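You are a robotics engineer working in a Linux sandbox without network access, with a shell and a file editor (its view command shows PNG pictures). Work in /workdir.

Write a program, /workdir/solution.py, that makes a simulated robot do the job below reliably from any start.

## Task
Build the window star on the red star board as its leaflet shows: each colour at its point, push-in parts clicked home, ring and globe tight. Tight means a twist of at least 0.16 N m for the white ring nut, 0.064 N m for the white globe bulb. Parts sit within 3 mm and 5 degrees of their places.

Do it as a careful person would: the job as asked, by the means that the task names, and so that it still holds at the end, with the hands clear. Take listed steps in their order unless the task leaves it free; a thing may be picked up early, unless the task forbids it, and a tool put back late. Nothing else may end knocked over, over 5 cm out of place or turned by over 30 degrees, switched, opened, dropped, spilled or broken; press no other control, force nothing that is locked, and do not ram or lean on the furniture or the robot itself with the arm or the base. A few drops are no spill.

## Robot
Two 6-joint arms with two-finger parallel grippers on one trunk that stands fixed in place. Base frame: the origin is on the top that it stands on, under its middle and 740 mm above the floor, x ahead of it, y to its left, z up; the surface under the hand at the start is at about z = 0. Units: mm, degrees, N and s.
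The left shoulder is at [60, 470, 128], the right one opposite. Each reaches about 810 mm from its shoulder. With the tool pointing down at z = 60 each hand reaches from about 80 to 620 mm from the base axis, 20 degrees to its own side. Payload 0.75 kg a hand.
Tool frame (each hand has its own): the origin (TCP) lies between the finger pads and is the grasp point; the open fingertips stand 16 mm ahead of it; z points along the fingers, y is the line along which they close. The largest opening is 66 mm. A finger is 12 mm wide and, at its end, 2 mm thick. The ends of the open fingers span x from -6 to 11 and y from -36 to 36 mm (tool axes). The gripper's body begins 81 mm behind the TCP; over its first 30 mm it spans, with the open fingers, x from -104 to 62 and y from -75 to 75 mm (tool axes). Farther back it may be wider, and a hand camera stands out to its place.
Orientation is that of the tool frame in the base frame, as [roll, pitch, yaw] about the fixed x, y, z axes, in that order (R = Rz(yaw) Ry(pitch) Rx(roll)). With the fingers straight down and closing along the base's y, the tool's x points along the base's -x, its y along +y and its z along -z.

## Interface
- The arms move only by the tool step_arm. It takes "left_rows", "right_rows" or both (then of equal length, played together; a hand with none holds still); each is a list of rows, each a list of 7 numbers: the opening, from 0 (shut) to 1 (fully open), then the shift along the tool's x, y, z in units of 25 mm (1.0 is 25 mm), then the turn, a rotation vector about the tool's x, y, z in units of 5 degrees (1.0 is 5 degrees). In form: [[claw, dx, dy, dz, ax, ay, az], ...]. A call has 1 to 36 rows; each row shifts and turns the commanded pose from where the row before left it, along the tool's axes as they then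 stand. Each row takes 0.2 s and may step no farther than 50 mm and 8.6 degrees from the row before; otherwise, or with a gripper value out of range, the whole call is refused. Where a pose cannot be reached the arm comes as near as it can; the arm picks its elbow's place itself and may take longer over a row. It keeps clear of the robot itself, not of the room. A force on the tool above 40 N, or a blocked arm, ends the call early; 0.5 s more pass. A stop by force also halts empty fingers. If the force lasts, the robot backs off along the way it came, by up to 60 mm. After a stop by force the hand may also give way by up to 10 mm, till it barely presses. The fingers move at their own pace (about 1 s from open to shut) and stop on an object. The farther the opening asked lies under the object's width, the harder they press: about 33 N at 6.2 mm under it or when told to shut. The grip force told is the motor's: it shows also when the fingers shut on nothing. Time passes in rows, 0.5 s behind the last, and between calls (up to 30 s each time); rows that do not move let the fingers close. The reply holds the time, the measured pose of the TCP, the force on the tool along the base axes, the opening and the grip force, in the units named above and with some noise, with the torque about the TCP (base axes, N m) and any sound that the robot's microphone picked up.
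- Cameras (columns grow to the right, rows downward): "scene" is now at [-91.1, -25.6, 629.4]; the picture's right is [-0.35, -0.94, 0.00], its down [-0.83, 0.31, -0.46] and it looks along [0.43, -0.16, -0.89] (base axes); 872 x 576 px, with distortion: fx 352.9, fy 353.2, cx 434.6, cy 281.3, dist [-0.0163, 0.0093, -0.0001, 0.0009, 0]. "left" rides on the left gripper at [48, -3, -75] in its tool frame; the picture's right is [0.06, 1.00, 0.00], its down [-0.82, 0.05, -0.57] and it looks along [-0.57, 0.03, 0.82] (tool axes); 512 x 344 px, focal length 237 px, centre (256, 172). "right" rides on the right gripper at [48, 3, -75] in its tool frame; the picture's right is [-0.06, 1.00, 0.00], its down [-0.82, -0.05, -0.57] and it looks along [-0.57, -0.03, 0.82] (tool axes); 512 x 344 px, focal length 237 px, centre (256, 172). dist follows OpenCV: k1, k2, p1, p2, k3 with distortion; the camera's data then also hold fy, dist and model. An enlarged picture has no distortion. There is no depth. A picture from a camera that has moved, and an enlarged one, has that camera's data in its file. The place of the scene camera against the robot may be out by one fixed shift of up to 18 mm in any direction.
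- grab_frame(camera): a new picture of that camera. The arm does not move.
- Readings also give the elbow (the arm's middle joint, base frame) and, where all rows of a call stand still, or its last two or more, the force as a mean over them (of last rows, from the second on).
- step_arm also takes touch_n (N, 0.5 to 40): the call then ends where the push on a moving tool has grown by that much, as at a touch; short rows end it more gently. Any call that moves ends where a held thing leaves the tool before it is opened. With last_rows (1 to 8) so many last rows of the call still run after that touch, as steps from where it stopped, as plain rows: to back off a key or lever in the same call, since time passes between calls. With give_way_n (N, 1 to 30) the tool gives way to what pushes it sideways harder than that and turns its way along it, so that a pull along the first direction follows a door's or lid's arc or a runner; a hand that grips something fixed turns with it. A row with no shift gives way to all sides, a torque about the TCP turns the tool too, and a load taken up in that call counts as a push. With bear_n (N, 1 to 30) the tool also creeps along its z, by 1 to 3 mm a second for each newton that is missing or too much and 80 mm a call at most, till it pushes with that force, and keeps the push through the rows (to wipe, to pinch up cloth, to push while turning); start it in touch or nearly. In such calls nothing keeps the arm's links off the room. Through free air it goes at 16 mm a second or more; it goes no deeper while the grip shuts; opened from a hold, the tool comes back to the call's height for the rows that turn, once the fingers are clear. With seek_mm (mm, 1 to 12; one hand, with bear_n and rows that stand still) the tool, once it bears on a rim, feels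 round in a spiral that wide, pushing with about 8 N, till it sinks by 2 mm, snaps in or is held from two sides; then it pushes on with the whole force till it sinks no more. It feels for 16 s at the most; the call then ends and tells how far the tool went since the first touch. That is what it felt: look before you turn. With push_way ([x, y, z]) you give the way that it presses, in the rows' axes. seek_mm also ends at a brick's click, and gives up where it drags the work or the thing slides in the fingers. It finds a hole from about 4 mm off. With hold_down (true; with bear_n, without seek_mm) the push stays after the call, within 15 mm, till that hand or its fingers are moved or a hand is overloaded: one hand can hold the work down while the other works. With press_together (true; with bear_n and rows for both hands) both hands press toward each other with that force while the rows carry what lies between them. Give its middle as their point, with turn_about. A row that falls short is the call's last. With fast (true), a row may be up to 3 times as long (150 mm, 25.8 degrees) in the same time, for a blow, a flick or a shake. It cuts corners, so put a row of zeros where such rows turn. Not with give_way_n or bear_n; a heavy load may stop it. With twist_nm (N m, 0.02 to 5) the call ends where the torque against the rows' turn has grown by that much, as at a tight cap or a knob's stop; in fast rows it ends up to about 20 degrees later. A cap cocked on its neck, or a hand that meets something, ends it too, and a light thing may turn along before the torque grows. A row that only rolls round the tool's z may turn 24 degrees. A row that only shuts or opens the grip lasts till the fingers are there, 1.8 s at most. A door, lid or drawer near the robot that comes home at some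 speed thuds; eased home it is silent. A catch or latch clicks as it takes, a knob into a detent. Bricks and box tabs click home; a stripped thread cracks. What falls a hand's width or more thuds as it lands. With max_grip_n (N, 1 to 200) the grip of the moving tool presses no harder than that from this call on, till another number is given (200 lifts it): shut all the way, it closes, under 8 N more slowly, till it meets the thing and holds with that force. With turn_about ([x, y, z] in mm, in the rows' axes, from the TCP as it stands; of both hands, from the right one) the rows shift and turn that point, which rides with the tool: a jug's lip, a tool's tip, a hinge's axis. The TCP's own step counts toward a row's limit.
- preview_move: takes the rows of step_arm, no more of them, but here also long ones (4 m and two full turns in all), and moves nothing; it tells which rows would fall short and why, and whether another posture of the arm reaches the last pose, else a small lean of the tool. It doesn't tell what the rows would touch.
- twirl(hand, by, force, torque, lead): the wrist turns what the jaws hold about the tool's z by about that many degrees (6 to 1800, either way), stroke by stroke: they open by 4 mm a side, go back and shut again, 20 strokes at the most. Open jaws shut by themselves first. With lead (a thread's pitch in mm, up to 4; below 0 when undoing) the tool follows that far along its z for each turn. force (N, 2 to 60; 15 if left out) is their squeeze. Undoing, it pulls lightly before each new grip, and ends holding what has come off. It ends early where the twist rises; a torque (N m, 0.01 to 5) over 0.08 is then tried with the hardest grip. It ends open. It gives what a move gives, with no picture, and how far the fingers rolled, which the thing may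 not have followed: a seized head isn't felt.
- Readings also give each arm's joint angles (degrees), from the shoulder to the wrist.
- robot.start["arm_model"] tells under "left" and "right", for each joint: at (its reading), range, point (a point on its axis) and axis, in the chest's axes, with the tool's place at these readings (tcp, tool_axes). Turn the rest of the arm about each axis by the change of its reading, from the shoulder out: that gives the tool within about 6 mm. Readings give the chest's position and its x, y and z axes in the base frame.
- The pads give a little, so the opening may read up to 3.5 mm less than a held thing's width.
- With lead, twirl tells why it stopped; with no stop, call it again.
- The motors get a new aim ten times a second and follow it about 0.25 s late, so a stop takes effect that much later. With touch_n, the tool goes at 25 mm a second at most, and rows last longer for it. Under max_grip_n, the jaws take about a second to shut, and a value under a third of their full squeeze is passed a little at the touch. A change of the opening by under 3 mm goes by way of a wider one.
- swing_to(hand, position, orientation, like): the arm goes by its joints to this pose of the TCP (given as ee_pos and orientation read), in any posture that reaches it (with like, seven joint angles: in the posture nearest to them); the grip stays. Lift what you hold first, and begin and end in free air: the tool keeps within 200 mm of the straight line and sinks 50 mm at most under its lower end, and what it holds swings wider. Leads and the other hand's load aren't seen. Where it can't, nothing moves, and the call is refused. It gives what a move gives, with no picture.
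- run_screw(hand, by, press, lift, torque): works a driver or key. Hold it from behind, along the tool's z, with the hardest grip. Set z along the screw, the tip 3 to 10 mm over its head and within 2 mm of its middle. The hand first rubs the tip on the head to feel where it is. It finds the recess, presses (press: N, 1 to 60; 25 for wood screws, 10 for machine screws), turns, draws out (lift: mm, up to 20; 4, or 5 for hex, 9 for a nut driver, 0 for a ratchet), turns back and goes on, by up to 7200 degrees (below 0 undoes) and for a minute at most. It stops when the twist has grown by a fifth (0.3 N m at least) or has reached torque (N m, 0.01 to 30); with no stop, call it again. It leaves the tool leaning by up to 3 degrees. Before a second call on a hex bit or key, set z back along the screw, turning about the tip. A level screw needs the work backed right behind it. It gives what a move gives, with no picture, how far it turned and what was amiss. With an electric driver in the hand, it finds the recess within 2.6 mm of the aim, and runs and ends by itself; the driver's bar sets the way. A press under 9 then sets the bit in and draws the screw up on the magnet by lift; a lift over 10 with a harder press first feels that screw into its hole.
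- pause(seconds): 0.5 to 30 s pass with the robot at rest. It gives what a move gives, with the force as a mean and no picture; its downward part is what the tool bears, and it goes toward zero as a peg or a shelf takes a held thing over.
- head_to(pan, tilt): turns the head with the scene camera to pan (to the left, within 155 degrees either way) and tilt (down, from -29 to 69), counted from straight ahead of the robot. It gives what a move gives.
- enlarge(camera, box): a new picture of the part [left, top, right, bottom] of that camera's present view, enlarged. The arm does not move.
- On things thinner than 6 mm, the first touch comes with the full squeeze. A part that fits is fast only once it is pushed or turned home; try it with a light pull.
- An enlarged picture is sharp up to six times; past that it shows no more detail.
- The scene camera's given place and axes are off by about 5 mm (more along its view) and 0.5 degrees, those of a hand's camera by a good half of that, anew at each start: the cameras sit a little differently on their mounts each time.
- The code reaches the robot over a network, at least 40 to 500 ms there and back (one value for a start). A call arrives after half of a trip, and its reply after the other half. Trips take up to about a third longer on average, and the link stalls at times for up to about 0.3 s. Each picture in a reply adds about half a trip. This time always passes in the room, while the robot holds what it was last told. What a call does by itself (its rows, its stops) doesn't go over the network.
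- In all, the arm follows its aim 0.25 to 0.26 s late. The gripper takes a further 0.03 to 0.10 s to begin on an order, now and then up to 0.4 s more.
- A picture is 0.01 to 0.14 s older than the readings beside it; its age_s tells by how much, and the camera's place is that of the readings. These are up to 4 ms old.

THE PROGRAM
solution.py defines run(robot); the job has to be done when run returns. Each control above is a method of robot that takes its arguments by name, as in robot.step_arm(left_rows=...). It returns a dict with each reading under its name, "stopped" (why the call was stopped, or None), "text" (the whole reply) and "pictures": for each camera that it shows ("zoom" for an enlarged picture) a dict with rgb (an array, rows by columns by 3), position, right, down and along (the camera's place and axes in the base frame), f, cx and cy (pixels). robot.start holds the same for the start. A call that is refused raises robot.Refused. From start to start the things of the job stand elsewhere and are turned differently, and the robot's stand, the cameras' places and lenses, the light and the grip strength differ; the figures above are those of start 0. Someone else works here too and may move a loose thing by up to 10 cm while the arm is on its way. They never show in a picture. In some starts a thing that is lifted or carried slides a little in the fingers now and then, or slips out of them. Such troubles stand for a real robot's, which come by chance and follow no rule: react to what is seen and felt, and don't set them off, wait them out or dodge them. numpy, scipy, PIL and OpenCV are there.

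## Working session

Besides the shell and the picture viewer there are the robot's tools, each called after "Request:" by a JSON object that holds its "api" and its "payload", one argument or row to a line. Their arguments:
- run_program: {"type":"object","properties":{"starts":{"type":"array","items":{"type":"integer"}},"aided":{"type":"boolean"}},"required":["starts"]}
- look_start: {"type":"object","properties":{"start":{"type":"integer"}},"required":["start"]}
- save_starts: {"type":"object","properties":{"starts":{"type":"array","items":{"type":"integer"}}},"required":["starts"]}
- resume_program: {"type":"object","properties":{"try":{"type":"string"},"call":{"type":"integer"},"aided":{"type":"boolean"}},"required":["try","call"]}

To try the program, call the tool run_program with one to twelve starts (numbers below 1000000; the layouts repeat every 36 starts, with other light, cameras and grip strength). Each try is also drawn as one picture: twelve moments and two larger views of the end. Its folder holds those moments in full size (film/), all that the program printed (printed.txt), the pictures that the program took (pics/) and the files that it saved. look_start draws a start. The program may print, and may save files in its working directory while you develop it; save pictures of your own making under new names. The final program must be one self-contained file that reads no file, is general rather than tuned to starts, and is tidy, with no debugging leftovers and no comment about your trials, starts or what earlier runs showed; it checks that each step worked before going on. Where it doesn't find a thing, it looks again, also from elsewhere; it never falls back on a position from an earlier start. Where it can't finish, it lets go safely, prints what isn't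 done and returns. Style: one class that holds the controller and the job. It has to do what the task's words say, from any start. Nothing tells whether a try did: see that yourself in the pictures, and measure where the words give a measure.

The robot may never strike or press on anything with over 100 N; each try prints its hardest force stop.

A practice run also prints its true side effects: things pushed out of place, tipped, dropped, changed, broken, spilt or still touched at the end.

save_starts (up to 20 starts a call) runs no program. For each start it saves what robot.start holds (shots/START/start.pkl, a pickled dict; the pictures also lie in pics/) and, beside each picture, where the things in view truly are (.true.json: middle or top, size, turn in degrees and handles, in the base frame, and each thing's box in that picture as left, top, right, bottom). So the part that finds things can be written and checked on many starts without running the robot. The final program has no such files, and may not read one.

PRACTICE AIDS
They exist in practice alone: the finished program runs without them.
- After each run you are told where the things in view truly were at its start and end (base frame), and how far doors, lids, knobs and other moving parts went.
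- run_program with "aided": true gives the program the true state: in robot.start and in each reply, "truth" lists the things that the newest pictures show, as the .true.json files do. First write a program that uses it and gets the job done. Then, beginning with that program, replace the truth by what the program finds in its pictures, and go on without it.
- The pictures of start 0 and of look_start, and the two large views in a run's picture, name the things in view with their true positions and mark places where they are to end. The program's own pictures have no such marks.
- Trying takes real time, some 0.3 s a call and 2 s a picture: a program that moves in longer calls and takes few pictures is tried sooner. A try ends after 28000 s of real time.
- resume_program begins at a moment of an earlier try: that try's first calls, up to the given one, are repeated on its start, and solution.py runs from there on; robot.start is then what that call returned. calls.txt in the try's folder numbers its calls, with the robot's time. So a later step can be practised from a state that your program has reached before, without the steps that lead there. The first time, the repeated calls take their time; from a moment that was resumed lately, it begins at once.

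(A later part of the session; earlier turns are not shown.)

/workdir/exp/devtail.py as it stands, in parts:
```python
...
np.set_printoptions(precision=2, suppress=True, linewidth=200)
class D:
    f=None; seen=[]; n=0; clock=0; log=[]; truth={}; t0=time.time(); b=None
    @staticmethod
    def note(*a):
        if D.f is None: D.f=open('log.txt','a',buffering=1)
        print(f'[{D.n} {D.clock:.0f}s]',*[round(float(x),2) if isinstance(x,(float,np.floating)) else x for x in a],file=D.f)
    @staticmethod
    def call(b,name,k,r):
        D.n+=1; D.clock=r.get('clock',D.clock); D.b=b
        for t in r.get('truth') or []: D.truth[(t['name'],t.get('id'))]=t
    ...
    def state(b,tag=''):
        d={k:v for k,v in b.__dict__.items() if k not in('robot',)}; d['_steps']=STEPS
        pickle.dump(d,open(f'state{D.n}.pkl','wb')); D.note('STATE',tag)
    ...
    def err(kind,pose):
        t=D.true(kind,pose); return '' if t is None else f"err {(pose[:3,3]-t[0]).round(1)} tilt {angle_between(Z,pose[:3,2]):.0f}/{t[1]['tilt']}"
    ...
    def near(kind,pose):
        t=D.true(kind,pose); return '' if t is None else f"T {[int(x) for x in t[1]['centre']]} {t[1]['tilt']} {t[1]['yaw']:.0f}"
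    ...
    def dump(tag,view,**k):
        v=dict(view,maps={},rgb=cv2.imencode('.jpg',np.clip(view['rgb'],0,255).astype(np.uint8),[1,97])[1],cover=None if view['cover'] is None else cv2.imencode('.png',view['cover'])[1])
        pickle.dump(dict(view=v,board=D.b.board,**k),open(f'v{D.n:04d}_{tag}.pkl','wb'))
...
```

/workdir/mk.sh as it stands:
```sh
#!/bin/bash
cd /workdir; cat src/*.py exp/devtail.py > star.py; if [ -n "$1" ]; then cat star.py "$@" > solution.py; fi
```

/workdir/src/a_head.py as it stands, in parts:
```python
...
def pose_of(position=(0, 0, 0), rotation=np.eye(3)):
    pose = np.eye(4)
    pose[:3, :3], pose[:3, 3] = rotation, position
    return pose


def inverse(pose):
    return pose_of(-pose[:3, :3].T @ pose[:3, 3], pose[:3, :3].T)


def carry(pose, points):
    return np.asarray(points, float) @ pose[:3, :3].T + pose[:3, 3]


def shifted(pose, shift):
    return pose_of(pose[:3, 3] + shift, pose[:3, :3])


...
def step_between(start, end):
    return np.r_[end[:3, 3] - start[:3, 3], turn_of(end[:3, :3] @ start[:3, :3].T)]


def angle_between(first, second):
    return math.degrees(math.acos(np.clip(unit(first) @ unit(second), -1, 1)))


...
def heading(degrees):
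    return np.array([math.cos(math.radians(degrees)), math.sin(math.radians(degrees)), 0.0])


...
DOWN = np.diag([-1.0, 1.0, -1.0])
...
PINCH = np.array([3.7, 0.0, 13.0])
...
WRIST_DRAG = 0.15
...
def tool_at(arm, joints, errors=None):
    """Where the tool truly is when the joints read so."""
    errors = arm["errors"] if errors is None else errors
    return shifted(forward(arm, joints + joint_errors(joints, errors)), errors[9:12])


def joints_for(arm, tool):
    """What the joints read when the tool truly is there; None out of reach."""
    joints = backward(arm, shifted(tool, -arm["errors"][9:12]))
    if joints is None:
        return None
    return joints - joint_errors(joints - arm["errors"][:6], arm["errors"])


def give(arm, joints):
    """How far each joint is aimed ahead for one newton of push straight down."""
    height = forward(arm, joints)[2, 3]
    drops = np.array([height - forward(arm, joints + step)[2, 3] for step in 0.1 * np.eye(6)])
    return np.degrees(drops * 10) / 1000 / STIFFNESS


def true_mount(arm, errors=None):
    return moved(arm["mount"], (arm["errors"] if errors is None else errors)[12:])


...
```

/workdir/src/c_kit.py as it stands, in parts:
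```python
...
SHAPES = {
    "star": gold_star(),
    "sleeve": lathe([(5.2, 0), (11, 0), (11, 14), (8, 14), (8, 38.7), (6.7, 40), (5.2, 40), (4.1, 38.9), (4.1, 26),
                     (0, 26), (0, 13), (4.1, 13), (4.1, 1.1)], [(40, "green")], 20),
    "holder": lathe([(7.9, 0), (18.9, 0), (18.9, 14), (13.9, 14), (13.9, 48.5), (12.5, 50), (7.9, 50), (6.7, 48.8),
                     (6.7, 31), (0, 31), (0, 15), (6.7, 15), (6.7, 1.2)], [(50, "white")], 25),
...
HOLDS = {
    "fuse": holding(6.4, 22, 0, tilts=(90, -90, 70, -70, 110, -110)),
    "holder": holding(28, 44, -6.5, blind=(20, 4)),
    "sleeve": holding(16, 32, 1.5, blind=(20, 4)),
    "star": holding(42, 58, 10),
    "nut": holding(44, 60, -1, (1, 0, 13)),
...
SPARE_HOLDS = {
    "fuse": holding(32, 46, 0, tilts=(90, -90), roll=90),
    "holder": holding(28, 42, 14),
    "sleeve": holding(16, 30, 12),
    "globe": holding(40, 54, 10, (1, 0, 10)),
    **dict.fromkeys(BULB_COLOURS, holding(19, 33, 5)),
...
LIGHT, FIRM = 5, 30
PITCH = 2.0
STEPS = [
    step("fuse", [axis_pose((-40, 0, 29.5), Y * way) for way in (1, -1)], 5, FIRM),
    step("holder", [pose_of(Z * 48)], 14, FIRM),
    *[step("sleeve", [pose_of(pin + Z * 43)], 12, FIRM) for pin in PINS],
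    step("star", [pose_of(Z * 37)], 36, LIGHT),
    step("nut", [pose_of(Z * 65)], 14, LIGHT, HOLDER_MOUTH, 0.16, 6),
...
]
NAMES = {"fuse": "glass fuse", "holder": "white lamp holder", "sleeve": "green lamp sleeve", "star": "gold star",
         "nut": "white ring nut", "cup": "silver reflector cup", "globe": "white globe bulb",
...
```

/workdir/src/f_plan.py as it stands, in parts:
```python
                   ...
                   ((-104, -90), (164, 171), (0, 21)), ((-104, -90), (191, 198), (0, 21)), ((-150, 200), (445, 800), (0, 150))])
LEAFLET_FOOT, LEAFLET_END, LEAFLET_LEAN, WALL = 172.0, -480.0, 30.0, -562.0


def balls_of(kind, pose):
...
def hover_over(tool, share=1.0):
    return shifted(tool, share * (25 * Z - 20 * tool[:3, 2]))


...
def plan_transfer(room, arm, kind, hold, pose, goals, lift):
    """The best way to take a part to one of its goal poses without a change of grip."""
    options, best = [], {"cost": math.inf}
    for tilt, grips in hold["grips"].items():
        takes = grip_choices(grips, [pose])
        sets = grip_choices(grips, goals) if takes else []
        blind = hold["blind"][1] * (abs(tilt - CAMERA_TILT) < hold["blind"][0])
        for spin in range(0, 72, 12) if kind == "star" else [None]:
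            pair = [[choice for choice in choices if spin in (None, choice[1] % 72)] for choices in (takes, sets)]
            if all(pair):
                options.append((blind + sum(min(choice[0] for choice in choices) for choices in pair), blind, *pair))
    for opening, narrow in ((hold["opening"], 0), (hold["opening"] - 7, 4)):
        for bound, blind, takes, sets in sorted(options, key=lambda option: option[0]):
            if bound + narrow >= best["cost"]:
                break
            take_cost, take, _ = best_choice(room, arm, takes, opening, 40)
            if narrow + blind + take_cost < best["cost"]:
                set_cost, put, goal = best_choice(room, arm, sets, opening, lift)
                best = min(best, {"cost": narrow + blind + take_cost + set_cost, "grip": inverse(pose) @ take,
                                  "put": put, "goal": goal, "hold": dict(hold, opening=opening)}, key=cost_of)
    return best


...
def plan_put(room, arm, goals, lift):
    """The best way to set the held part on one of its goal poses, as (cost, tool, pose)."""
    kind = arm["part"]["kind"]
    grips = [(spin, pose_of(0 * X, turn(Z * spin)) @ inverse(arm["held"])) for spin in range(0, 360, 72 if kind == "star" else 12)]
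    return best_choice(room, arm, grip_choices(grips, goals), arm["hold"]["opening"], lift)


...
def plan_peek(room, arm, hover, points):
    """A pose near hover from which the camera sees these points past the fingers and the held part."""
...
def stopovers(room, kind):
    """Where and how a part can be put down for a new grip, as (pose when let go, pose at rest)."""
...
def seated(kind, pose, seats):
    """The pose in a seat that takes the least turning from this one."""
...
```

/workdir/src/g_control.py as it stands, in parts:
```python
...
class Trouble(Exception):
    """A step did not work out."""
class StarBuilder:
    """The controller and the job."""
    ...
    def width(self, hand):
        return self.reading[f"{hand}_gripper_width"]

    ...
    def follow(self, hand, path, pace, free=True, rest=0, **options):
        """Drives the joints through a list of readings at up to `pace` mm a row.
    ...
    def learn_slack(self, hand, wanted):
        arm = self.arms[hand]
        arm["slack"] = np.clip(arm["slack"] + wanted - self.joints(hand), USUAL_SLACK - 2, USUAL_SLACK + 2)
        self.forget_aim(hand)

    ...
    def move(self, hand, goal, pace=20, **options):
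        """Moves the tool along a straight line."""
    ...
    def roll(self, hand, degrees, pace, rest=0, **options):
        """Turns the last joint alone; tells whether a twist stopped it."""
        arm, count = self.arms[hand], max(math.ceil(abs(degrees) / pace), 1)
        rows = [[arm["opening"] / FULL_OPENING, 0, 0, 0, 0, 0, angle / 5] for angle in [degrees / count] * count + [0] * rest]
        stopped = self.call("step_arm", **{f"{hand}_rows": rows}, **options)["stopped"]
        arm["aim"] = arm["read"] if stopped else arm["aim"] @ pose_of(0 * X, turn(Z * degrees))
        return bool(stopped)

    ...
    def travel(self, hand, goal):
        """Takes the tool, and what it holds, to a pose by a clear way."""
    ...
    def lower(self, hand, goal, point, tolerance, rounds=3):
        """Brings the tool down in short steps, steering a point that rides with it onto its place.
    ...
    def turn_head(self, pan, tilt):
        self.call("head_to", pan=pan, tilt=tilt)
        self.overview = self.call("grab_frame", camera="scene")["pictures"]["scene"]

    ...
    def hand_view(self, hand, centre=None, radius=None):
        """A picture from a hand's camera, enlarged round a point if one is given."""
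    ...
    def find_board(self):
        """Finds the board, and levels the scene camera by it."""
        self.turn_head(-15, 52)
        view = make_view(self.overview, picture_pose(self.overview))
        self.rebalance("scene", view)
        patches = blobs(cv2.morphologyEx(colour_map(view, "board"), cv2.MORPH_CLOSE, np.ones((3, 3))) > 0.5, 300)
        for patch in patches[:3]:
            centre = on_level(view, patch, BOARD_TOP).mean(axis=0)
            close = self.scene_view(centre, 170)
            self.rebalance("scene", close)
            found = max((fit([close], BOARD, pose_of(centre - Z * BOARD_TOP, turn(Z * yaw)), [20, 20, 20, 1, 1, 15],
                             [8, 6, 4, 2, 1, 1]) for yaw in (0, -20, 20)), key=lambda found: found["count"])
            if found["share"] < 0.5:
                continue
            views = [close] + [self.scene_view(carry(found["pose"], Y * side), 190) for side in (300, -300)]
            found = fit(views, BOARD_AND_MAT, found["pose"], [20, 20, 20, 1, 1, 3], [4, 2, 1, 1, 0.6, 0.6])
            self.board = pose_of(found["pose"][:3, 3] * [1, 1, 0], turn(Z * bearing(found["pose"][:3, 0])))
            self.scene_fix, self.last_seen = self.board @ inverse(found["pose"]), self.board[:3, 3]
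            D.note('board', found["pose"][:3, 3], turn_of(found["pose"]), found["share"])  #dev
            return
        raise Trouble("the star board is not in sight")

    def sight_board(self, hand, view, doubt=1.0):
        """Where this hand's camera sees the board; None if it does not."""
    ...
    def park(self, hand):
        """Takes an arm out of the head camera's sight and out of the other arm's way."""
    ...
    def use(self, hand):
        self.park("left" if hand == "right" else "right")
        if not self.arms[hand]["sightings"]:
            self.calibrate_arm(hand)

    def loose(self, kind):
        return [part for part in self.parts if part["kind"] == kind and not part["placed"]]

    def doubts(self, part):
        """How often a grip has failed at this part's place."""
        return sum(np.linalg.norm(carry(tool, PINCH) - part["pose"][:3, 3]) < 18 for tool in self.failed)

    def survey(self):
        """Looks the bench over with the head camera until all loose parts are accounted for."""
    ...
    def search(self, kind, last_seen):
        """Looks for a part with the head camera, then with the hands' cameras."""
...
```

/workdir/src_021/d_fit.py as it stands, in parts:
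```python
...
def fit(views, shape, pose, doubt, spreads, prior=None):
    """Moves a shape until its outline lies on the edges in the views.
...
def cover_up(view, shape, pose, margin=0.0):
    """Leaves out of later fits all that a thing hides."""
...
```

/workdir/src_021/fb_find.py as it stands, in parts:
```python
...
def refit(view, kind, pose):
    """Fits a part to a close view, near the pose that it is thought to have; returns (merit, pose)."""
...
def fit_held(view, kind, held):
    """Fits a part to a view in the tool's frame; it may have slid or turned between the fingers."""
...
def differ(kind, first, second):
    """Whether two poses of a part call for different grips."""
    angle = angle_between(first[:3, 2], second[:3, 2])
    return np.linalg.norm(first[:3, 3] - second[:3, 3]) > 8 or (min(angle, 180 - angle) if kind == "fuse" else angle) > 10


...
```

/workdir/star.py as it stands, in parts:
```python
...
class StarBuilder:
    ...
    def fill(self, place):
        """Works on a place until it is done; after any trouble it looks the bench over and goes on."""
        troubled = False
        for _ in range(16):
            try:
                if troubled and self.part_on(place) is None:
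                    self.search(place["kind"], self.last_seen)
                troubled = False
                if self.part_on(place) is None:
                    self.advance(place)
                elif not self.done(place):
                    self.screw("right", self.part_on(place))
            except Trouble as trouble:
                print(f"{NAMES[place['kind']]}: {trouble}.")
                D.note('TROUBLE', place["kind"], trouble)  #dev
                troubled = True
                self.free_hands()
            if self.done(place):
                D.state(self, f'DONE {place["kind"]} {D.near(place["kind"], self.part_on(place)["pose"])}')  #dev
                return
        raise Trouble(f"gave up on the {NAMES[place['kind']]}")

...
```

View /workdir/tmp/a.png

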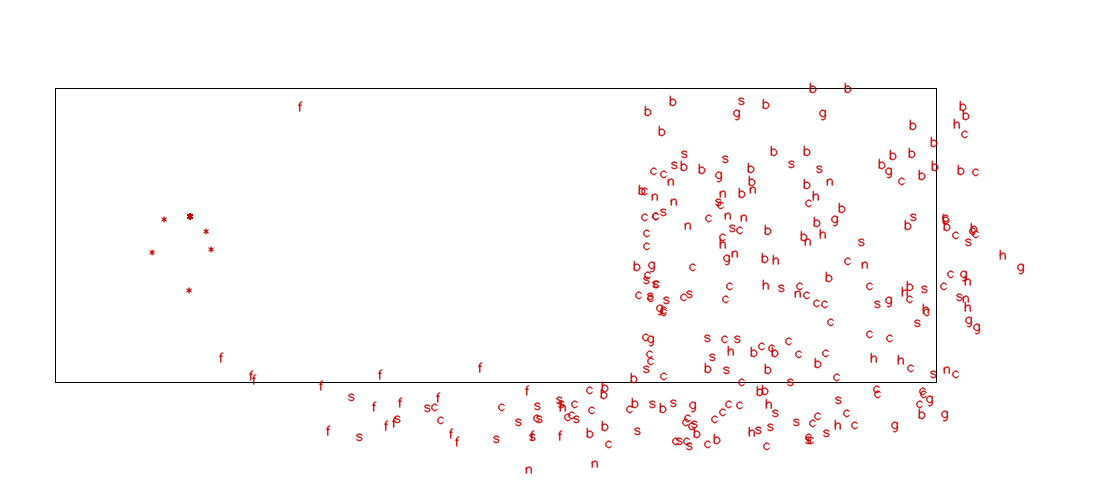

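```bash
cd /workdir && cat > src/h_job.py <<'E'
    # ------------------------------------------------------------ taking and placing

    def close_view(self, hand, kind, centre, margin):
        """A hand's picture that a part fills."""
        shape = SHAPES[kind]
        if kind == "star":
            return self.hand_view(hand)
        return self.hand_view(hand, centre, max(shape["high"], shape["radius"]) + margin)

    def look_at(self, hand, part):
        """Measures a part from close by; returns (merit, pose)."""
        kind = part["kind"]
        view = self.close_view(hand, kind, part["pose"][:3, 3], 20)
        score, pose = max((refit(view, kind, pose) for pose in (part["pose"], *part["others"])), key=lambda found: found[0])
        D.note('look', kind, step_between(part["pose"], pose), score, D.err(kind, pose)); D.dump('look_' + kind, view, pose=pose, prior=part["pose"])  #dev
        return score, pose

    def grasp(self, hand, part, tool):
        """Lowers the open fingers round a part and shuts them."""
        arm = self.arms[hand]
        hold = arm["hold"]
        self.move(hand, shifted(tool, Z * 14))
        self.lower(hand, tool, hold["pinch"], 1.0, 1)
        miss = carry(tool, hold["pinch"]) - carry(self.tool(hand), hold["pinch"])
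        self.move(hand, shifted(self.tool(hand), miss - Z * np.clip(self.doubts(part) - 1, 0, 2)), free=False)
        self.grip(hand, 0, 8)
        arm["held"] = inverse(self.tool(hand)) @ part["pose"]
        self.grip(hand, 0)
        D.note('grip', self.width(hand), step_between(inverse(tool) @ part["pose"], arm["held"]), D.err(part["kind"], part["pose"]))  #dev
        if not 0.6 * hold["width"] < self.width(hand) < hold["width"] + 6:
            raise Trouble("the fingers did not close on the part")

    def take(self, plan):
        """Picks a part up; returns False instead if it lies so that another grip is called for."""
        hand, part, grip = plan["hand"], plan["part"], plan["grip"]
        arm, planned = self.arms[hand], part["pose"]
        arm.update(hold=plan["hold"], opening=plan["hold"]["opening"])
        self.failed.append(planned @ grip)
        self.travel(hand, hover_over(planned @ grip))
        score, pose = self.look_at(hand, part)
        if score < 0.5:
            raise Trouble("the part is not where it was")
        part.update(pose=pose, others=[], merit=1.0)
        as_planned = not differ(part["kind"], planned, pose)
        if as_planned:
            self.grasp(hand, part, pose @ grip)
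            arm["part"] = part
            self.move(hand, shifted(self.tool(hand), Z * 40))
        self.failed.pop()
        return as_planned

    def measure_held(self, hand, view):
        """Finds how the part sits in the fingers, where it may have slid or turned."""
        arm = self.arms[hand]
        kind = arm["part"]["kind"]
        inside = dict(view, pose=true_mount(arm), cover=view["cover"] * (kind == "star"))
        found = fit_held(inside, kind, arm["held"])
        D.note('held', step_between(arm["held"], found["pose"]), found["share"], D.err(kind, self.tool(hand) @ found["pose"])); D.dump('held_' + kind, inside, pose=found["pose"], prior=arm["held"])  #dev
        if found["share"] < 0.2:
            raise Trouble("the part cannot be made out in the fingers")
        arm["held"] = found["pose"]

    def sight_place(self, hand, place, put):
        """Measures the held part and its place with the same camera; returns how far the place seems shifted."""
        arm, kind = self.arms[hand], place["kind"]
        hover = shifted(put, Z * (place["entry"] + 22))
        if place["socket"] is None:
            self.travel(hand, hover)
            view, seat, board = self.hand_view(hand), place["poses"][0][:3, 3], None
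            if kind != "star":
                cover_up(view, SHAPES[kind], self.tool(hand) @ arm["held"], 4)
                board = self.sight_board(hand, view)
                view = self.close_view(hand, kind, (self.tool(hand) @ arm["held"])[:3, 3], 12)
            self.measure_held(hand, view)
            return np.zeros(3) if board is None else carry(board, seat) - carry(self.board, seat)
        shape, centre = place["socket"][0], carry(self.board, place["socket"][1])
        self.travel(hand, plan_peek(self.room(arm["part"]), arm, hover, centre + shape["edges"][0]))
        view = self.close_view(hand, kind, 0.75 * (self.tool(hand) @ arm["held"])[:3, 3] + 0.25 * centre, 17)
        self.measure_held(hand, view)
        cover_up(view, SHAPES[kind], self.tool(hand) @ arm["held"])
        found = max((fit([view], shape, pose_of(centre + shift), [2, 2, 0.5, 0.5, 0.5, 0.1], [1, 0.6, 0.4, 0.25, 0.2], pose_of(centre))
                     for shift in (0 * X, *(2 * heading(angle) for angle in range(0, 360, 60)))),
                    key=lambda found: found["count"])
        D.note('mouth', found["pose"][:3, 3] - centre, found["share"], found["count"]); D.dump('mouth_' + kind, view, pose=found["pose"], shape=shape)  #dev
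        return found["pose"][:3, 3] - centre if found["count"] > 25 else np.zeros(3)

    def press(self, hand, goal, tip, entry, force):
        """Slides the held part down until it clicks or withstands a force; returns its height above the goal.

        Where the part resists, the joints are aimed so that the push goes straight down. On the rim of
        its place it is pushed more lightly and rocked a little.
        """
        def height():
            return (carry(self.tool(hand), tip) - carry(goal, tip))[2]

        arm, push, rocking, clicks = self.arms[hand], 0.0, 0.0, self.heard["snap"]
        drag = np.median(arm["drags"][-7:])
        for count in range(50):
            before = height()
            stride = 5 if 8 < before < entry - 5 else 2.5
            joints = joints_for(arm, shifted(goal, rocking * heading(110 * count) + Z * (before - stride)))
            self.follow(hand, [joints + give(arm, joints) * push], 48, free=False)
            load, on_rim, rocking = self.load(hand) - drag, height() > max(entry - 3, 7), 0.0
            D.note('  push', push, carry(self.tool(hand), tip) - carry(goal, tip), load, D.near(arm["part"]["kind"], goal @ arm["held"]) if arm["part"] else '')  #dev
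            if self.heard["snap"] > clicks or height() < -9:
                break
            if before - height() > 0.8:
                push = min(push, max(load - 1, 0))
                if load < 1.5 and height() > entry:
                    self.learn_slack(hand, joints)
            elif load > (min(1.5 * force, 11) if on_rim else force):
                break
            elif load > 1.5:
                push, rocking = push + (2 if push < 6 else 4), 1.2 * on_rim
            else:
                arm["slack"][1] += 0.25
        return height()

    def ease(self, hand, push=0.0):
        """Takes the push off, down to a rest."""
        arm, joints = self.arms[hand], self.joints(hand)
        arm["lead"] = np.zeros(6)
        self.follow(hand, [joints + give(arm, joints) * push], 15, free=False)

    def let_go(self, hand):
        """Opens the fingers while they still bear down a little, and lifts them clear."""
        arm = self.arms[hand]
        self.ease(hand, 2)
        if arm["part"]:
            arm["part"]["pose"], arm["part"] = self.tool(hand) @ arm["held"], None
        self.grip(hand, arm["hold"]["opening"])
        self.move(hand, hover_over(self.tool(hand)))

    def insert(self, hand, place, put):
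        """Sets the held part on its place, pushes it home, lets go and looks whether it stays."""
        arm, kind, entry = self.arms[hand], place["kind"], place["entry"]
        part, planned = arm["part"], arm["held"]
        for attempt in range(6):
            shift = self.sight_place(hand, place, put) + 0.7 * math.sqrt(max(attempt - 1, 0)) * heading(137 * (attempt + len(self.failed)))
            seats = [shifted(self.board @ pose, shift) for pose in place["poses"]]
            if differ(kind, planned, arm["held"]):
                put, planned = plan_put(self.room(part), arm, seats, entry + 22)[1], arm["held"]
                if put is None:
                    break
                continue
            seat = seated(kind, put @ arm["held"], seats)
            goal, clicks = seat @ inverse(arm["held"]), self.heard["snap"]
            tip = carry(arm["held"], Z * (0 if kind == "fuse" else SHAPES[kind]["low"]))
            self.lower(hand, shifted(goal, Z * (entry + 2)), tip, 0.6)
            height = self.press(hand, goal, tip, entry, place["force"])
            D.note('PRESSED', kind, attempt, height, self.heard["snap"] - clicks)  #dev
            if self.heard["snap"] > clicks if place["force"] == FIRM else height < 5:
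                part.update(placed=True, place=place, turned=0.0)
                self.let_go(hand)
                part["pose"] = seat
                part["placed"] = place["force"] == FIRM or self.look_at(hand, part)[0] > 0.3
                if part["placed"]:
                    return
                raise Trouble("the part did not stay on its place")
            self.ease(hand)
            self.move(hand, shifted(self.tool(hand), Z * (entry + 15 - height)))
        self.failed += [put] * (put is not None)
        raise Trouble("the part does not go home")

    def set_down(self, hand, put, goal):
        """Puts the held part down on the bench."""
        arm, kind = self.arms[hand], self.arms[hand]["part"]["kind"]
        self.travel(hand, shifted(put, Z * 25))
        tool = seated(kind, put @ arm["held"], [goal]) @ inverse(arm["held"])
        self.lower(hand, shifted(tool, Z * 4), PINCH, 2.0, 1)
        self.press(hand, tool, PINCH, 2, 2.5)
        self.let_go(hand)

    def put_aside(self, hand):
        arm = self.arms[hand]
        room = self.room(arm["part"])
        _, put, goal = plan_put(room, arm, [pose for pose, _ in stopovers(room, arm["part"]["kind"])], 25)
        if put is None:
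            put = pose_of(stopovers(room, "nut")[0][0][:3, 3], DOWN)
            lowest = min(carry(put @ arm["held"], SHAPES[arm["part"]["kind"]]["hull"])[:, 2].min(), put[2, 3] - 16)
            put = shifted(put, Z * (put[2, 3] - 6 - lowest))
            goal = put @ arm["held"]
        self.set_down(hand, put, goal)

    def clicks_owed(self):
        """How many of the parts that clicked home have been heard to pop loose again."""
        pushed_in = sum(part["placed"] and part["place"]["force"] == FIRM for part in self.parts)
        return pushed_in - self.heard["snap"] + self.heard["pop"]

    def press_again(self, places):
        """Pushes on the parts at these places for as long as a click is owed."""
        for part in filter(None, map(self.part_on, places)):
            plan = self.plan_move(part, part["pose"], [part["pose"]], 25) if self.clicks_owed() > 0 else NO_PLAN
            if plan is not NO_PLAN:
                hand, tool = plan["hand"], part["pose"] @ plan["grip"]
                D.note('AGAIN', part["kind"], self.clicks_owed())  #dev
                self.use(hand)
                self.arms[hand].update(hold=plan["hold"], opening=plan["hold"]["opening"])
                self.travel(hand, hover_over(tool))
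                self.grasp(hand, part, tool)
                self.press(hand, self.tool(hand), PINCH, 0, 0.7 * FIRM)
                self.let_go(hand)

    # ------------------------------------------------------------ screwing

    def tighten(self, hand, twist):
        """Turns on in small steps until the part withstands twice a twist, or the fingers slip; tells whether it is tight."""
        twists = []
        self.grip(hand, 0)
        while len(twists) < 20 and sum(twists[-3:]) < 3 * 2 * twist:
            self.roll(hand, 1.8, 10, rest=3)
            twists.append(self.reading[f"{hand}_moment"][2] - WRIST_DRAG)
        D.note('  tighten', np.array(twists))  #dev
        return len(twists) < 20 or np.mean(twists[-6:]) > 1.2 * twist

    def screw(self, hand, part):
        """Turns a part down its thread, stroke by stroke, until it is tight."""
        arm, hold, place = self.arms[hand], HOLDS[part["kind"]], part["place"]
        self.use(hand)
        for _ in range(9):
            sunk = min(part["turned"] / 360 * PITCH, place["thread"])
            joints = joints_for(arm, pose_of(part["pose"][:3, 3] + Z * (hold["height"] + hold["pinch"][2] - sunk), DOWN))
            tool = tool_at(arm, np.r_[joints[:5], -167 * arm["side"]])
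            arm["opening"] = hold["opening"]
            if np.abs(step_between(self.tool(hand), tool)).max() > 12:
                self.travel(hand, shifted(tool, Z * 30))
            miss = step_between(self.tool(hand), tool)
            if np.linalg.norm(miss[:2]) > 1.4 or abs(miss[2]) > 2.5:
                self.lower(hand, tool, hold["pinch"], 0.7, 2)
            self.ease(hand)
            self.grip(hand, 0, 15)
            if self.width(hand) < 0.8 * hold["width"]:
                part["placed"] = False
                raise Trouble("the part has come off its thread")
            joints = self.joints(hand)
            self.ease(hand, 5)
            stopped = self.roll(hand, 304, 10, twist_nm=0.11)
            part["turned"] += (self.joints(hand)[5] - joints[5]) * arm["side"]
            D.note('stroke', stopped, part["turned"], self.width(hand), step_between(tool, self.tool(hand))[:3], D.near(part["kind"], part["pose"]))  #dev
            tight = stopped and self.tighten(hand, place["twist"])
            if tight and part["turned"] / 360 * PITCH > 0.6 * place["thread"]:
                part.update(tight=True, pose=shifted(part["pose"], -Z * place["thread"]))
                self.grip(hand, hold["opening"])
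                self.move(hand, hover_over(self.tool(hand)))
                return
            if tight:
                self.roll(hand, (joints[5] - self.joints(hand)[5]) * arm["side"] - 8, 10)
                part["turned"] = 0.0
            self.ease(hand)
            self.grip(hand, hold["opening"])
            self.roll(hand, (joints[5] - self.joints(hand)[5]) * arm["side"], 23)
        part["placed"] = False
        raise Trouble("the thread does not take")

    # ------------------------------------------------------------ the order of work

    def plan_move(self, part, pose, goals, lift, holds=HOLDS):
        """The best way for either hand to take a part from a pose to one of these goals."""
        room, best = self.room(part), NO_PLAN
        for hand, bias in (("right", 0), ("left", 2)):
            if best["cost"] > 6 and part["kind"] in holds:
                plan = plan_transfer(room, self.arms[hand], part["kind"], holds[part["kind"]], pose, goals, lift)
                best = min(best, dict(plan, cost=plan["cost"] + bias, hand=hand, part=part, rest=None), key=cost_of)
        return best

    def plan_stopover(self, part, onward):
        """The best way to put a part down elsewhere; onward gives the cost of going on from there."""
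        best = NO_PLAN
        for (holds, toll), (pose, rest) in itertools.product(((HOLDS, 4), (SPARE_HOLDS, 7)), stopovers(self.room(part), part["kind"])):
            plan = self.plan_move(part, part["pose"], [pose], 25, holds) if toll < best["cost"] else NO_PLAN
            if plan["cost"] + toll < best["cost"]:
                best = min(best, dict(plan, cost=plan["cost"] + toll + onward(rest), rest=rest), key=cost_of)
        return best

    def choose(self, place):
        """The best next move towards filling a place: straight there, or by a stopover."""
        def straight(part, pose):
            return self.plan_move(part, pose, goals, place["entry"] + 22)

        def trusted(plan):
            return plan["cost"] + (0 if plan is NO_PLAN else 20 * max(0.85 - plan["part"]["merit"], 0) + 2 * self.doubts(plan["part"]))

        goals, best = [self.board @ pose for pose in place["poses"]], NO_PLAN
        parts = sorted(self.loose(place["kind"]), key=lambda part: np.linalg.norm(part["pose"][:3, 3] - goals[0][:3, 3]))
        for part in parts:
            if trusted(best) > 3:
                best = min(best, straight(part, part["pose"]), key=trusted)
        for part in parts:
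            if best["cost"] > 14:
                best = min(best, self.plan_stopover(part, lambda rest: straight(part, rest)["cost"]), key=trusted)
        if best is NO_PLAN:
            self.failed += [pose_of(part["pose"][:3, 3]) for part in parts]
            raise Trouble("no hand can get at the part")
        return best

    def advance(self, place):
        """Makes one move towards filling a place."""
        kind = place["kind"]
        if not self.loose(kind):
            raise Trouble("the part is nowhere to be seen")
        plan = self.choose(place)
        hand, part = plan["hand"], plan["part"]
        self.last_seen = part["pose"][:3, 3]
        D.note('PLAN', part["kind"], hand, plan["cost"], part["pose"][:3, 3], 'tilts', *[round(angle_between(a[:3, 2], -Z)) for a in (-part["pose"], part["pose"] @ plan["grip"], plan["put"])], 'open', plan["hold"]["opening"], 'rest', None if plan["rest"] is None else plan["rest"][:3, 3], 'merit', part["merit"], len(part["others"]))  #dev
        self.use(hand)
        if not self.take(plan):
            return
        if plan["rest"] is None:
            self.insert(hand, place, plan["put"])
            self.press_again([place] * 2 * (place["force"] == FIRM))
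        else:
            self.set_down(hand, plan["put"], plan["goal"])
            part["pose"] = plan["rest"]

    def free_hands(self):
        """Puts down what is still held, opens the fingers and lifts them clear."""
        for hand, arm in self.arms.items():
            for _ in range(3):
                try:
                    if arm["part"] and not arm["part"]["placed"] and self.width(hand) > 0.25 * arm["hold"]["width"]:
                        self.move(hand, shifted(self.tool(hand), Z * 20))
                        self.put_aside(hand)
                    elif arm["part"]:
                        arm["part"], self.last_seen = None, self.tool(hand)[:3, 3]
                    if self.tool(hand)[2, 3] < 150:
                        self.grip(hand, max(arm["opening"], self.width(hand) + 12))
                        self.move(hand, hover_over(self.tool(hand)))
                    break
                except Trouble as trouble:
                    print(f"While freeing the {hand} hand: {trouble}.")

    def part_on(self, place):
        return next((part for part in self.parts if part["placed"] and part["place"] is place), None)

    def done(self, place):
        part = self.part_on(place)
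        return part is not None and (place["twist"] is None or part.get("tight", False))

    def fill(self, place):
        """Works on a place until it is done; after any trouble it looks the bench over and goes on."""
        troubled = False
        for _ in range(16):
            try:
                if troubled and self.part_on(place) is None:
                    self.search(place["kind"], self.last_seen)
                troubled = False
                if self.part_on(place) is None:
                    self.advance(place)
                elif not self.done(place):
                    self.screw("right", self.part_on(place))
                if self.done(place):
                    self.press_again(place["uppermost"])
            except Trouble as trouble:
                print(f"{NAMES[place['kind']]}: {trouble}.")
                D.note('TROUBLE', place["kind"], trouble)  #dev
                troubled = True
                self.free_hands()
            if self.done(place):
                D.state(self, f'DONE {place["kind"]} {D.near(place["kind"], self.part_on(place)["pose"])}')  #dev
                return
        raise Trouble(f"gave up on the {NAMES[place['kind']]}")

    def build(self):
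        try:
            for hand in self.arms:
                self.park(hand)
            self.find_board()
            self.survey()
            for place in STEPS:
                if self.done(place): continue  #dev
                self.fill(place)
        except Trouble as trouble:
            print(f"Stopped: {trouble}.")
        self.free_hands()
        for hand in self.arms:
            try:
                self.park(hand)
            except Trouble as trouble:
                print(f"The {hand} hand could not be parked: {trouble}.")
        missing = Counter(NAMES[place["kind"]] for place in STEPS if not self.done(place))
        missing += Counter({"part that popped loose": self.clicks_owed()})
        print("Not done: " + ", ".join(f"{count} {name}" for name, count in missing.items()) if missing else "The star is built.")
        D.note('END', dict(missing), dict(self.heard))  #dev


def run(robot):
    StarBuilder(robot).build()
E
python - <<'E'
def sub(path,old,new):
    s=open(path).read(); assert s.count(old)>=1,(path,old); open(path,'w').write(s.replace(old,new))
sub('src/f_plan.py','options, best = [], {"cost": math.inf}','options, best = [], NO_PLAN')
sub('src/f_plan.py','LEAFLET_FOOT, LEAFLET_END, LEAFLET_LEAN, WALL = 172.0, -480.0, 30.0, -562.0\n','LEAFLET_FOOT, LEAFLET_END, LEAFLET_LEAN, WALL = 172.0, -480.0, 30.0, -562.0\nNO_PLAN = {"cost": math.inf}\n')
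sub('src/h_job.py','''                if self.done(place):
                    self.press_again(place["uppermost"])
''','''                for layer in LAYERS:
                    if place is layer[-1] and self.done(place):
                        self.press_again(layer[::-1])
''')
sub('src/c_kit.py','NAMES = {','''# The places whose parts can be pushed on before the gold star covers them, and at the end.
LAYERS = (STEPS[:7], STEPS[-6:])
NAMES = {''')
sub('src/g_control.py','''        self.turn_head(-15, 52)
''','''        if self.board is not None: return  #dev
        self.turn_head(-15, 52)
''')
sub('exp/devtail.py',"""        if D.f is None: D.f=open('log.txt','a',buffering=1)
""","""        if D.f is None: D.f=open('log.txt','a',buffering=1)
        if a[0]=='TROUBLE': D.troubles+=1
        if a[0] in('PLAN','round') and (D.troubles>D.max_troubles or D.clock>D.max_clock):
            print('ABORT',file=D.f); raise Abort('dev cap')
""")
sub('exp/devtail.py',"class D:\n","class Abort(Exception): pass\nclass D:\n    troubles=0; max_troubles=8; max_clock=2000\n")
E
./mk.sh exp/none.py && sed -i "s/if plan\['cost'\]>6 or plan\['hand'\]=='left': out.append(f\"{part\['kind'\]}:/if plan['cost']>6 or plan['hand']=='left': out.append(f\"{part['kind']}{plan['hold']['opening']}:/" exp/plan1.py && (python exp/plan1.py 0 1 2 3 4 5 & python exp/plan1.py 6 7 8 9 10 11; wait)
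```

```text
0 5s fuse39:r24[90, 24, 0]>(2s) star58:l8[0, 25, 25](0s)
1 2s fuse22:l12[90, 20, 20](0s) star58:l8[0, 25, 25](0s)
2 2s star58:l8[0, 25, 25](0s)
3 2s star58:l8[0, 25, 25](0s)
4 2s star58:l8[0, 25, 25](0s)
6 28s holder44:r26[98, 12, 12]>(9s) holder44:r16[98, 36, 62](10s) sleeve32:r17[96, 14, 14]>(7s) sleeve32:r11[96, 34, 62](0s) star58:l8[0, 25, 25](0s) red34:r12[87, 32, 55](0s)
5 16s fuse46:l14[90, 12, 0]>(1s) star58:l8[0, 25, 25](0s) blue34:r18[75, 15, 4]>(13s) blue34:r11[86, 31, 55](0s)
7 9s sleeve25:r24[95, 19, 14]>(7s) sleeve32:r10[96, 34, 62](0s) star58:l8[0, 25, 25](0s)
8 2s star58:l8[0, 25, 25](0s) cup52:r6[30, 17, 25](0s)
9 15s star58:l7[0, 35, 35](0s) yellow34:r7[0, 15, 15](0s) blue34:r16[73, 17, 4]>(12s) blue34:r11[86, 31, 55](0s)
10 22s sleeve32:r18[95, 15, 14]>(7s) sleeve32:r11[96, 34, 62](0s) star58:l8[0, 25, 25](0s) blue34:r6[0, 0, 0](0s) purple34:r16[73, 17, 4]>(10s) purple34:r11[86, 31, 55](0s)
11 16s fuse22:r9[90, 20, 20](0s) star58:l8[0, 25, 25](0s) globe56:r13[180, 35, 15]>(13s)
```

Request:
{"api": "run_program", "payload": {
  "starts": [0,3,4,5,6,7,9,10,11,12,13,14],
  "aided": true
}}

```text
start 0: the program ran to its end; ended at 1746 s after 1156 calls; force stops 3, the hardest at 56 N; side effects: none; picture: runs/022_start0/film.png
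truly, at the start (base frame, mm): gold star middle [404.0, 210.0, 19.0], turned -90.0 degrees; silver reflector cup middle [231.0, -189.0, 15.0], turned -25.0 degrees; silver reflector cup middle [390.0, -572.0, 7.0], turned -136.0 degrees; silver reflector cup middle [280.0, -388.0, 18.0], turned 171.0 degrees; silver reflector cup middle [440.0, -501.0, 18.0], turned 31.0 degrees; silver reflector cup middle [405.0, -255.0, 18.0], turned -90.0 degrees; glass fuse middle [229.0, -128.0, 3.0], turned 103.0 degrees; white lamp holder middle [269.0, -330.0, 36.0], turned -119.0 degrees; white ring nut middle [356.0, -464.0, 17.0], turned -138.0 degrees; white globe bulb middle [313.0, -259.0, 41.0], turned -29.0 degrees; green lamp sleeve middle [194.0, -370.0, 20.0], turned -174.0 degrees; yellow push-in bulb middle [206.0, -521.0, 27.0], turned -13.0 degrees; green lamp sleeve middle [467.0, -284.0, 31.0], turned 113.0 degrees; red push-in bulb middle [514.0, -562.0, 27.0], turned 42.0 degrees; green lamp sleeve middle [298.0, -517.0, 31.0], turned 31.0 degrees; blue push-in bulb middle [384.0, -403.0, 38.0], turned 119.0 degrees
truly, at the end (base frame, mm): gold star middle [376.0, -74.0, 45.0], turned -19.0 degrees; silver reflector cup middle [394.0, -154.0, 48.0], turned 71.0 degrees; silver reflector cup middle [314.0, -126.0, 48.0], turned -147.0 degrees; silver reflector cup middle [397.0, -17.0, 48.0], turned -132.0 degrees; silver reflector cup middle [316.0, -42.0, 48.0], turned -4.0 degrees; silver reflector cup middle [445.0, -87.0, 48.0], turned -126.0 degrees; white lamp holder middle [373.0, -85.0, 48.0], turned -110.0 degrees; white ring nut middle [373.0, -85.0, 59.0], turned -133.0 degrees; white globe bulb middle [373.0, -85.0, 87.0], turned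 114.0 degrees; green lamp sleeve middle [315.0, -42.0, 43.0], turned -152.0 degrees; yellow push-in bulb middle [445.0, -86.0, 78.0], turned 156.0 degrees; green lamp sleeve middle [445.0, -86.0, 43.0], turned -39.0 degrees; red push-in bulb middle [396.0, -17.0, 78.0], turned 124.0 degrees; green lamp sleeve middle [314.0, -126.0, 43.0], turned 91.0 degrees; blue push-in bulb middle [315.0, -42.0, 78.0], turned 166.0 degrees; green lamp sleeve middle [394.0, -154.0, 43.0], turned 170.0 degrees
glass fuse: stopped in row 2 (right hand): the force on the tool passed its limit at 49 N (the readings are from after the stop); the commanded pose is now the measured one.
glass fuse: stopped in row 2 (right hand): the force on the tool passed its limit at 56 N (the readings are from after the stop); the commanded pose is now the measured one.
glass fuse: stopped in row 2 (right hand): the force on the tool passed its limit at 48 N (the readings are from after the stop); the commanded pose is now the measured one.
glass fuse: the part is not where it was.
glass fuse: the fingers did not close on the part.
glass fuse: the part is not where it was.
orange bulb: the part does not go home.
The star is built.

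start 3: the program crashed; ended at 892 s after 674 calls; force stops 0; side effects: st cup1 is still touched; picture: runs/022_start3/film.png
truly, at the start (base frame, mm): gold star middle [404.0, 210.0, 19.0], turned -90.0 degrees; silver reflector cup middle [230.0, -522.0, 14.0], turned -166.0 degrees; silver reflector cup middle [211.0, -191.0, 7.0], turned 142.0 degrees; silver reflector cup middle [309.0, -526.0, 18.0], turned 26.0 degrees; silver reflector cup middle [209.0, -322.0, 7.0], turned -77.0 degrees; silver reflector cup middle [299.0, -430.0, 18.0], turned 8.0 degrees; glass fuse middle [213.0, 25.0, 3.0], turned 44.0 degrees; white lamp holder middle [335.0, -365.0, 36.0], turned -29.0 degrees; white ring nut middle [109.0, -298.0, 6.0], turned 102.0 degrees; white globe bulb middle [508.0, -422.0, 41.0], turned 75.0 degrees; green lamp sleeve middle [393.0, -332.0, 31.0], turned 118.0 degrees; yellow push-in bulb middle [268.0, -374.0, 38.0], turned -119.0 degrees; green lamp sleeve middle [327.0, -289.0, 31.0], turned -173.0 degrees; red push-in bulb middle [495.0, -512.0, 38.0], turned -153.0 degrees; green lamp sleeve middle [217.0, -252.0, 20.0], turned -58.0 degrees; blue push-in bulb middle [430.0, -241.0, 38.0], turned 79.0 degrees
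truly, at the end (base frame, mm): gold star middle [376.0, -96.0, 45.0], turned -162.0 degrees; silver reflector cup middle [394.0, -153.0, 48.0], turned -56.0 degrees; silver reflector cup middle [421.0, -511.0, 167.0], turned -122.0 degrees; silver reflector cup middle [315.0, -126.0, 48.0], turned 75.0 degrees; silver reflector cup middle [396.0, -17.0, 48.0], turned -53.0 degrees; silver reflector cup middle [315.0, -43.0, 48.0], turned 165.0 degrees; white lamp holder middle [373.0, -85.0, 48.0], turned -6.0 degrees; white ring nut middle [373.0, -85.0, 59.0], turned 60.0 degrees; white globe bulb middle [508.0, -422.0, 41.0], turned 75.0 degrees; green lamp sleeve middle [314.0, -127.0, 43.0], turned 155.0 degrees; yellow push-in bulb middle [420.0, -513.0, 175.0], turned -151.0 degrees; green lamp sleeve middle [445.0, -86.0, 43.0], turned -174.0 degrees; red push-in bulb middle [541.0, -493.0, 16.0], turned -178.0 degrees; green lamp sleeve middle [315.0, -42.0, 43.0], turned -72.0 degrees; blue push-in bulb middle [430.0, -241.0, 38.0], turned 79.0 degrees; green lamp sleeve middle [396.0, -17.0, 43.0], turned 135.0 degrees
green lamp sleeve: the part is not where it was.
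red bulb: the part is not where it was.
red bulb: no hand can get at the part.
red bulb: no hand can get at the part.
red bulb: no hand can get at the part.
red bulb: no hand can get at the part.
red bulb: no hand can get at the part.
red bulb: no hand can get at the part.
red bulb: no hand can get at the part.
Traceback (most recent call last):
  File "solution.py", line 1970, in run
    StarBuilder(robot).build()
    ~~~~~~~~~~~~~~~~~~~~~~~~^^
  File "solution.py", line 1954, in build
    self.fill(place)
    ~~~~~~~~~^^^^^^^
  File "solution.py", line 1927, in fill
    self.search(place["kind"], self.last_seen)
    ~~~~~~~~~~~^^^^^^^^^^^^^^^^^^^^^^^^^^^^^^^
  File "solution.py", line 1577, in search
    part = self.look_round(kind, point * [1, 1, 0] + Z * 25, 270, 125)
  File "solution.py", line 1567, in look_round
    D.note('round', kind, point, [(round(p["merit"], 2), p["pose"][:3, 3], D.err(kind, p["pose"])) for p in seen]); D.dump('round_' + kind, view, pose=seen[0]["pose"] if seen else pose_of(point))  #dev
    ~~~~~~^^^^^^^^^^^^^^^^^^^^^^^^^^^^^^^^^^^^^^^^^^^^^^^^^^^^^^^^^^^^^^^^^^^^^^^^^^^^^^^^^^^^^^^^^^^^^^^^^^^^^^^^
  File "solution.py", line 1984, in note
    print('ABORT',file=D.f); raise Abort('dev cap')
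                             ^^^^^^^^^^^^^^^^^^^^^^
<run_path>.Abort: dev cap

start 4: the program ran to its end; ended at 1510 s after 1130 calls; force stops 1, the hardest at 49 N; side effects: none; picture: runs/022_start4/film.png
truly, at the start (base frame, mm): gold star middle [404.0, 210.0, 19.0], turned -90.0 degrees; silver reflector cup middle [388.0, -246.0, 18.0], turned 37.0 degrees; silver reflector cup middle [416.0, -320.0, 18.0], turned 177.0 degrees; silver reflector cup middle [198.0, -412.0, 7.0], turned 61.0 degrees; silver reflector cup middle [326.0, -406.0, 18.0], turned -25.0 degrees; silver reflector cup middle [245.0, -263.0, 18.0], turned 123.0 degrees; glass fuse middle [197.0, 5.0, 3.0], turned 2.0 degrees; white lamp holder middle [386.0, -422.0, 36.0], turned -4.0 degrees; white ring nut middle [322.0, -565.0, 6.0], turned 148.0 degrees; white globe bulb middle [321.0, -488.0, 41.0], turned -3.0 degrees; green lamp sleeve middle [199.0, -118.0, 20.0], turned 114.0 degrees; yellow push-in bulb middle [469.0, -406.0, 38.0], turned -32.0 degrees; green lamp sleeve middle [190.0, -237.0, 20.0], turned 54.0 degrees; red push-in bulb middle [489.0, -261.0, 40.0], turned -90.0 degrees; green lamp sleeve middle [325.0, -250.0, 31.0], turned -135.0 degrees; blue push-in bulb middle [478.0, -533.0, 38.0], turned 38.0 degrees
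truly, at the end (base frame, mm): gold star middle [374.0, -98.0, 52.0], turned -162.0 degrees; silver reflector cup middle [443.0, -87.0, 57.0], turned -1.0 degrees; silver reflector cup middle [312.0, -45.0, 54.0], turned -60.0 degrees; silver reflector cup middle [394.0, -156.0, 54.0], turned 150.0 degrees; silver reflector cup middle [245.0, -502.0, 18.0], turned 140.0 degrees; silver reflector cup middle [393.0, -19.0, 57.0], turned 164.0 degrees; white lamp holder middle [371.0, -87.0, 55.0], turned 31.0 degrees; white ring nut middle [370.0, -88.0, 66.0], turned 120.0 degrees; white globe bulb middle [320.0, -489.0, 41.0], turned -3.0 degrees; green lamp sleeve middle [393.0, -18.0, 43.0], turned 101.0 degrees; yellow push-in bulb middle [443.0, -86.0, 78.0], turned 28.0 degrees; green lamp sleeve middle [313.0, -45.0, 43.0], turned 43.0 degrees; red push-in bulb middle [393.0, -18.0, 78.0], turned -124.0 degrees; green lamp sleeve middle [444.0, -86.0, 43.0], turned -146.0 degrees; blue push-in bulb middle [313.0, -45.0, 78.0], turned 67.0 degrees; green lamp sleeve middle [394.0, -155.0, 43.0], turned -11.0 degrees
glass fuse: the part is not where it was.
blue bulb: the part does not go home.
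purple bulb: the part is not where it was.
purple bulb: the part is not where it was.
purple bulb: the part is not where it was.
purple bulb: stopped in row 3 (right hand): the force on the tool passed its limit at 49 N (the readings are from after the stop); the commanded pose is now the measured one.
purple bulb: stopped in row 9 (right hand): the arm was blocked (upper arm on something outside); the commanded pose is now the measured one.
purple bulb: stopped in row 9 (right hand): the arm was blocked (upper arm on something outside); the commanded pose is now the measured one.
purple bulb: stopped in row 9 (right hand): the arm was blocked (upper arm on something outside); the commanded pose is now the measured one.
purple bulb: stopped in row 9 (right hand): the arm was blocked (upper arm on something outside); the commanded pose is now the measured one.
purple bulb: stopped in row 9 (right hand): the arm was blocked (upper arm on something outside); the commanded pose is now the measured one.
purple bulb: stopped in row 9 (right hand): the arm was blocked (upper arm on something outside); the commanded pose is now the measured one.
purple bulb: stopped in row 9 (right hand): the arm was blocked (upper arm on something outside); the commanded pose is now the measured one.
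purple bulb: stopped in row 9 (right hand): the arm was blocked (upper arm on something outside); the commanded pose is now the measured one.
purple bulb: stopped in row 9 (right hand): the arm was blocked (upper arm on something outside); the commanded pose is now the measured one.
purple bulb: stopped in row 9 (right hand): the arm was blocked (upper arm on something outside); the commanded pose is now the measured one.
purple bulb: stopped in row 9 (right hand): the arm was blocked (upper arm on something outside); the commanded pose is now the measured one.
purple bulb: stopped in row 9 (right hand): the arm was blocked (upper arm on something outside); the commanded pose is now the measured one.
Stopped: gave up on the purple bulb.
Not done: 1 purple bulb, 1 white globe bulb, 2 part that popped loose

start 5: the program crashed; ended at 1515 s after 1121 calls; force stops 1, the hardest at 40 N; side effects: st cup2 is still touched; picture: runs/022_start5/film.png
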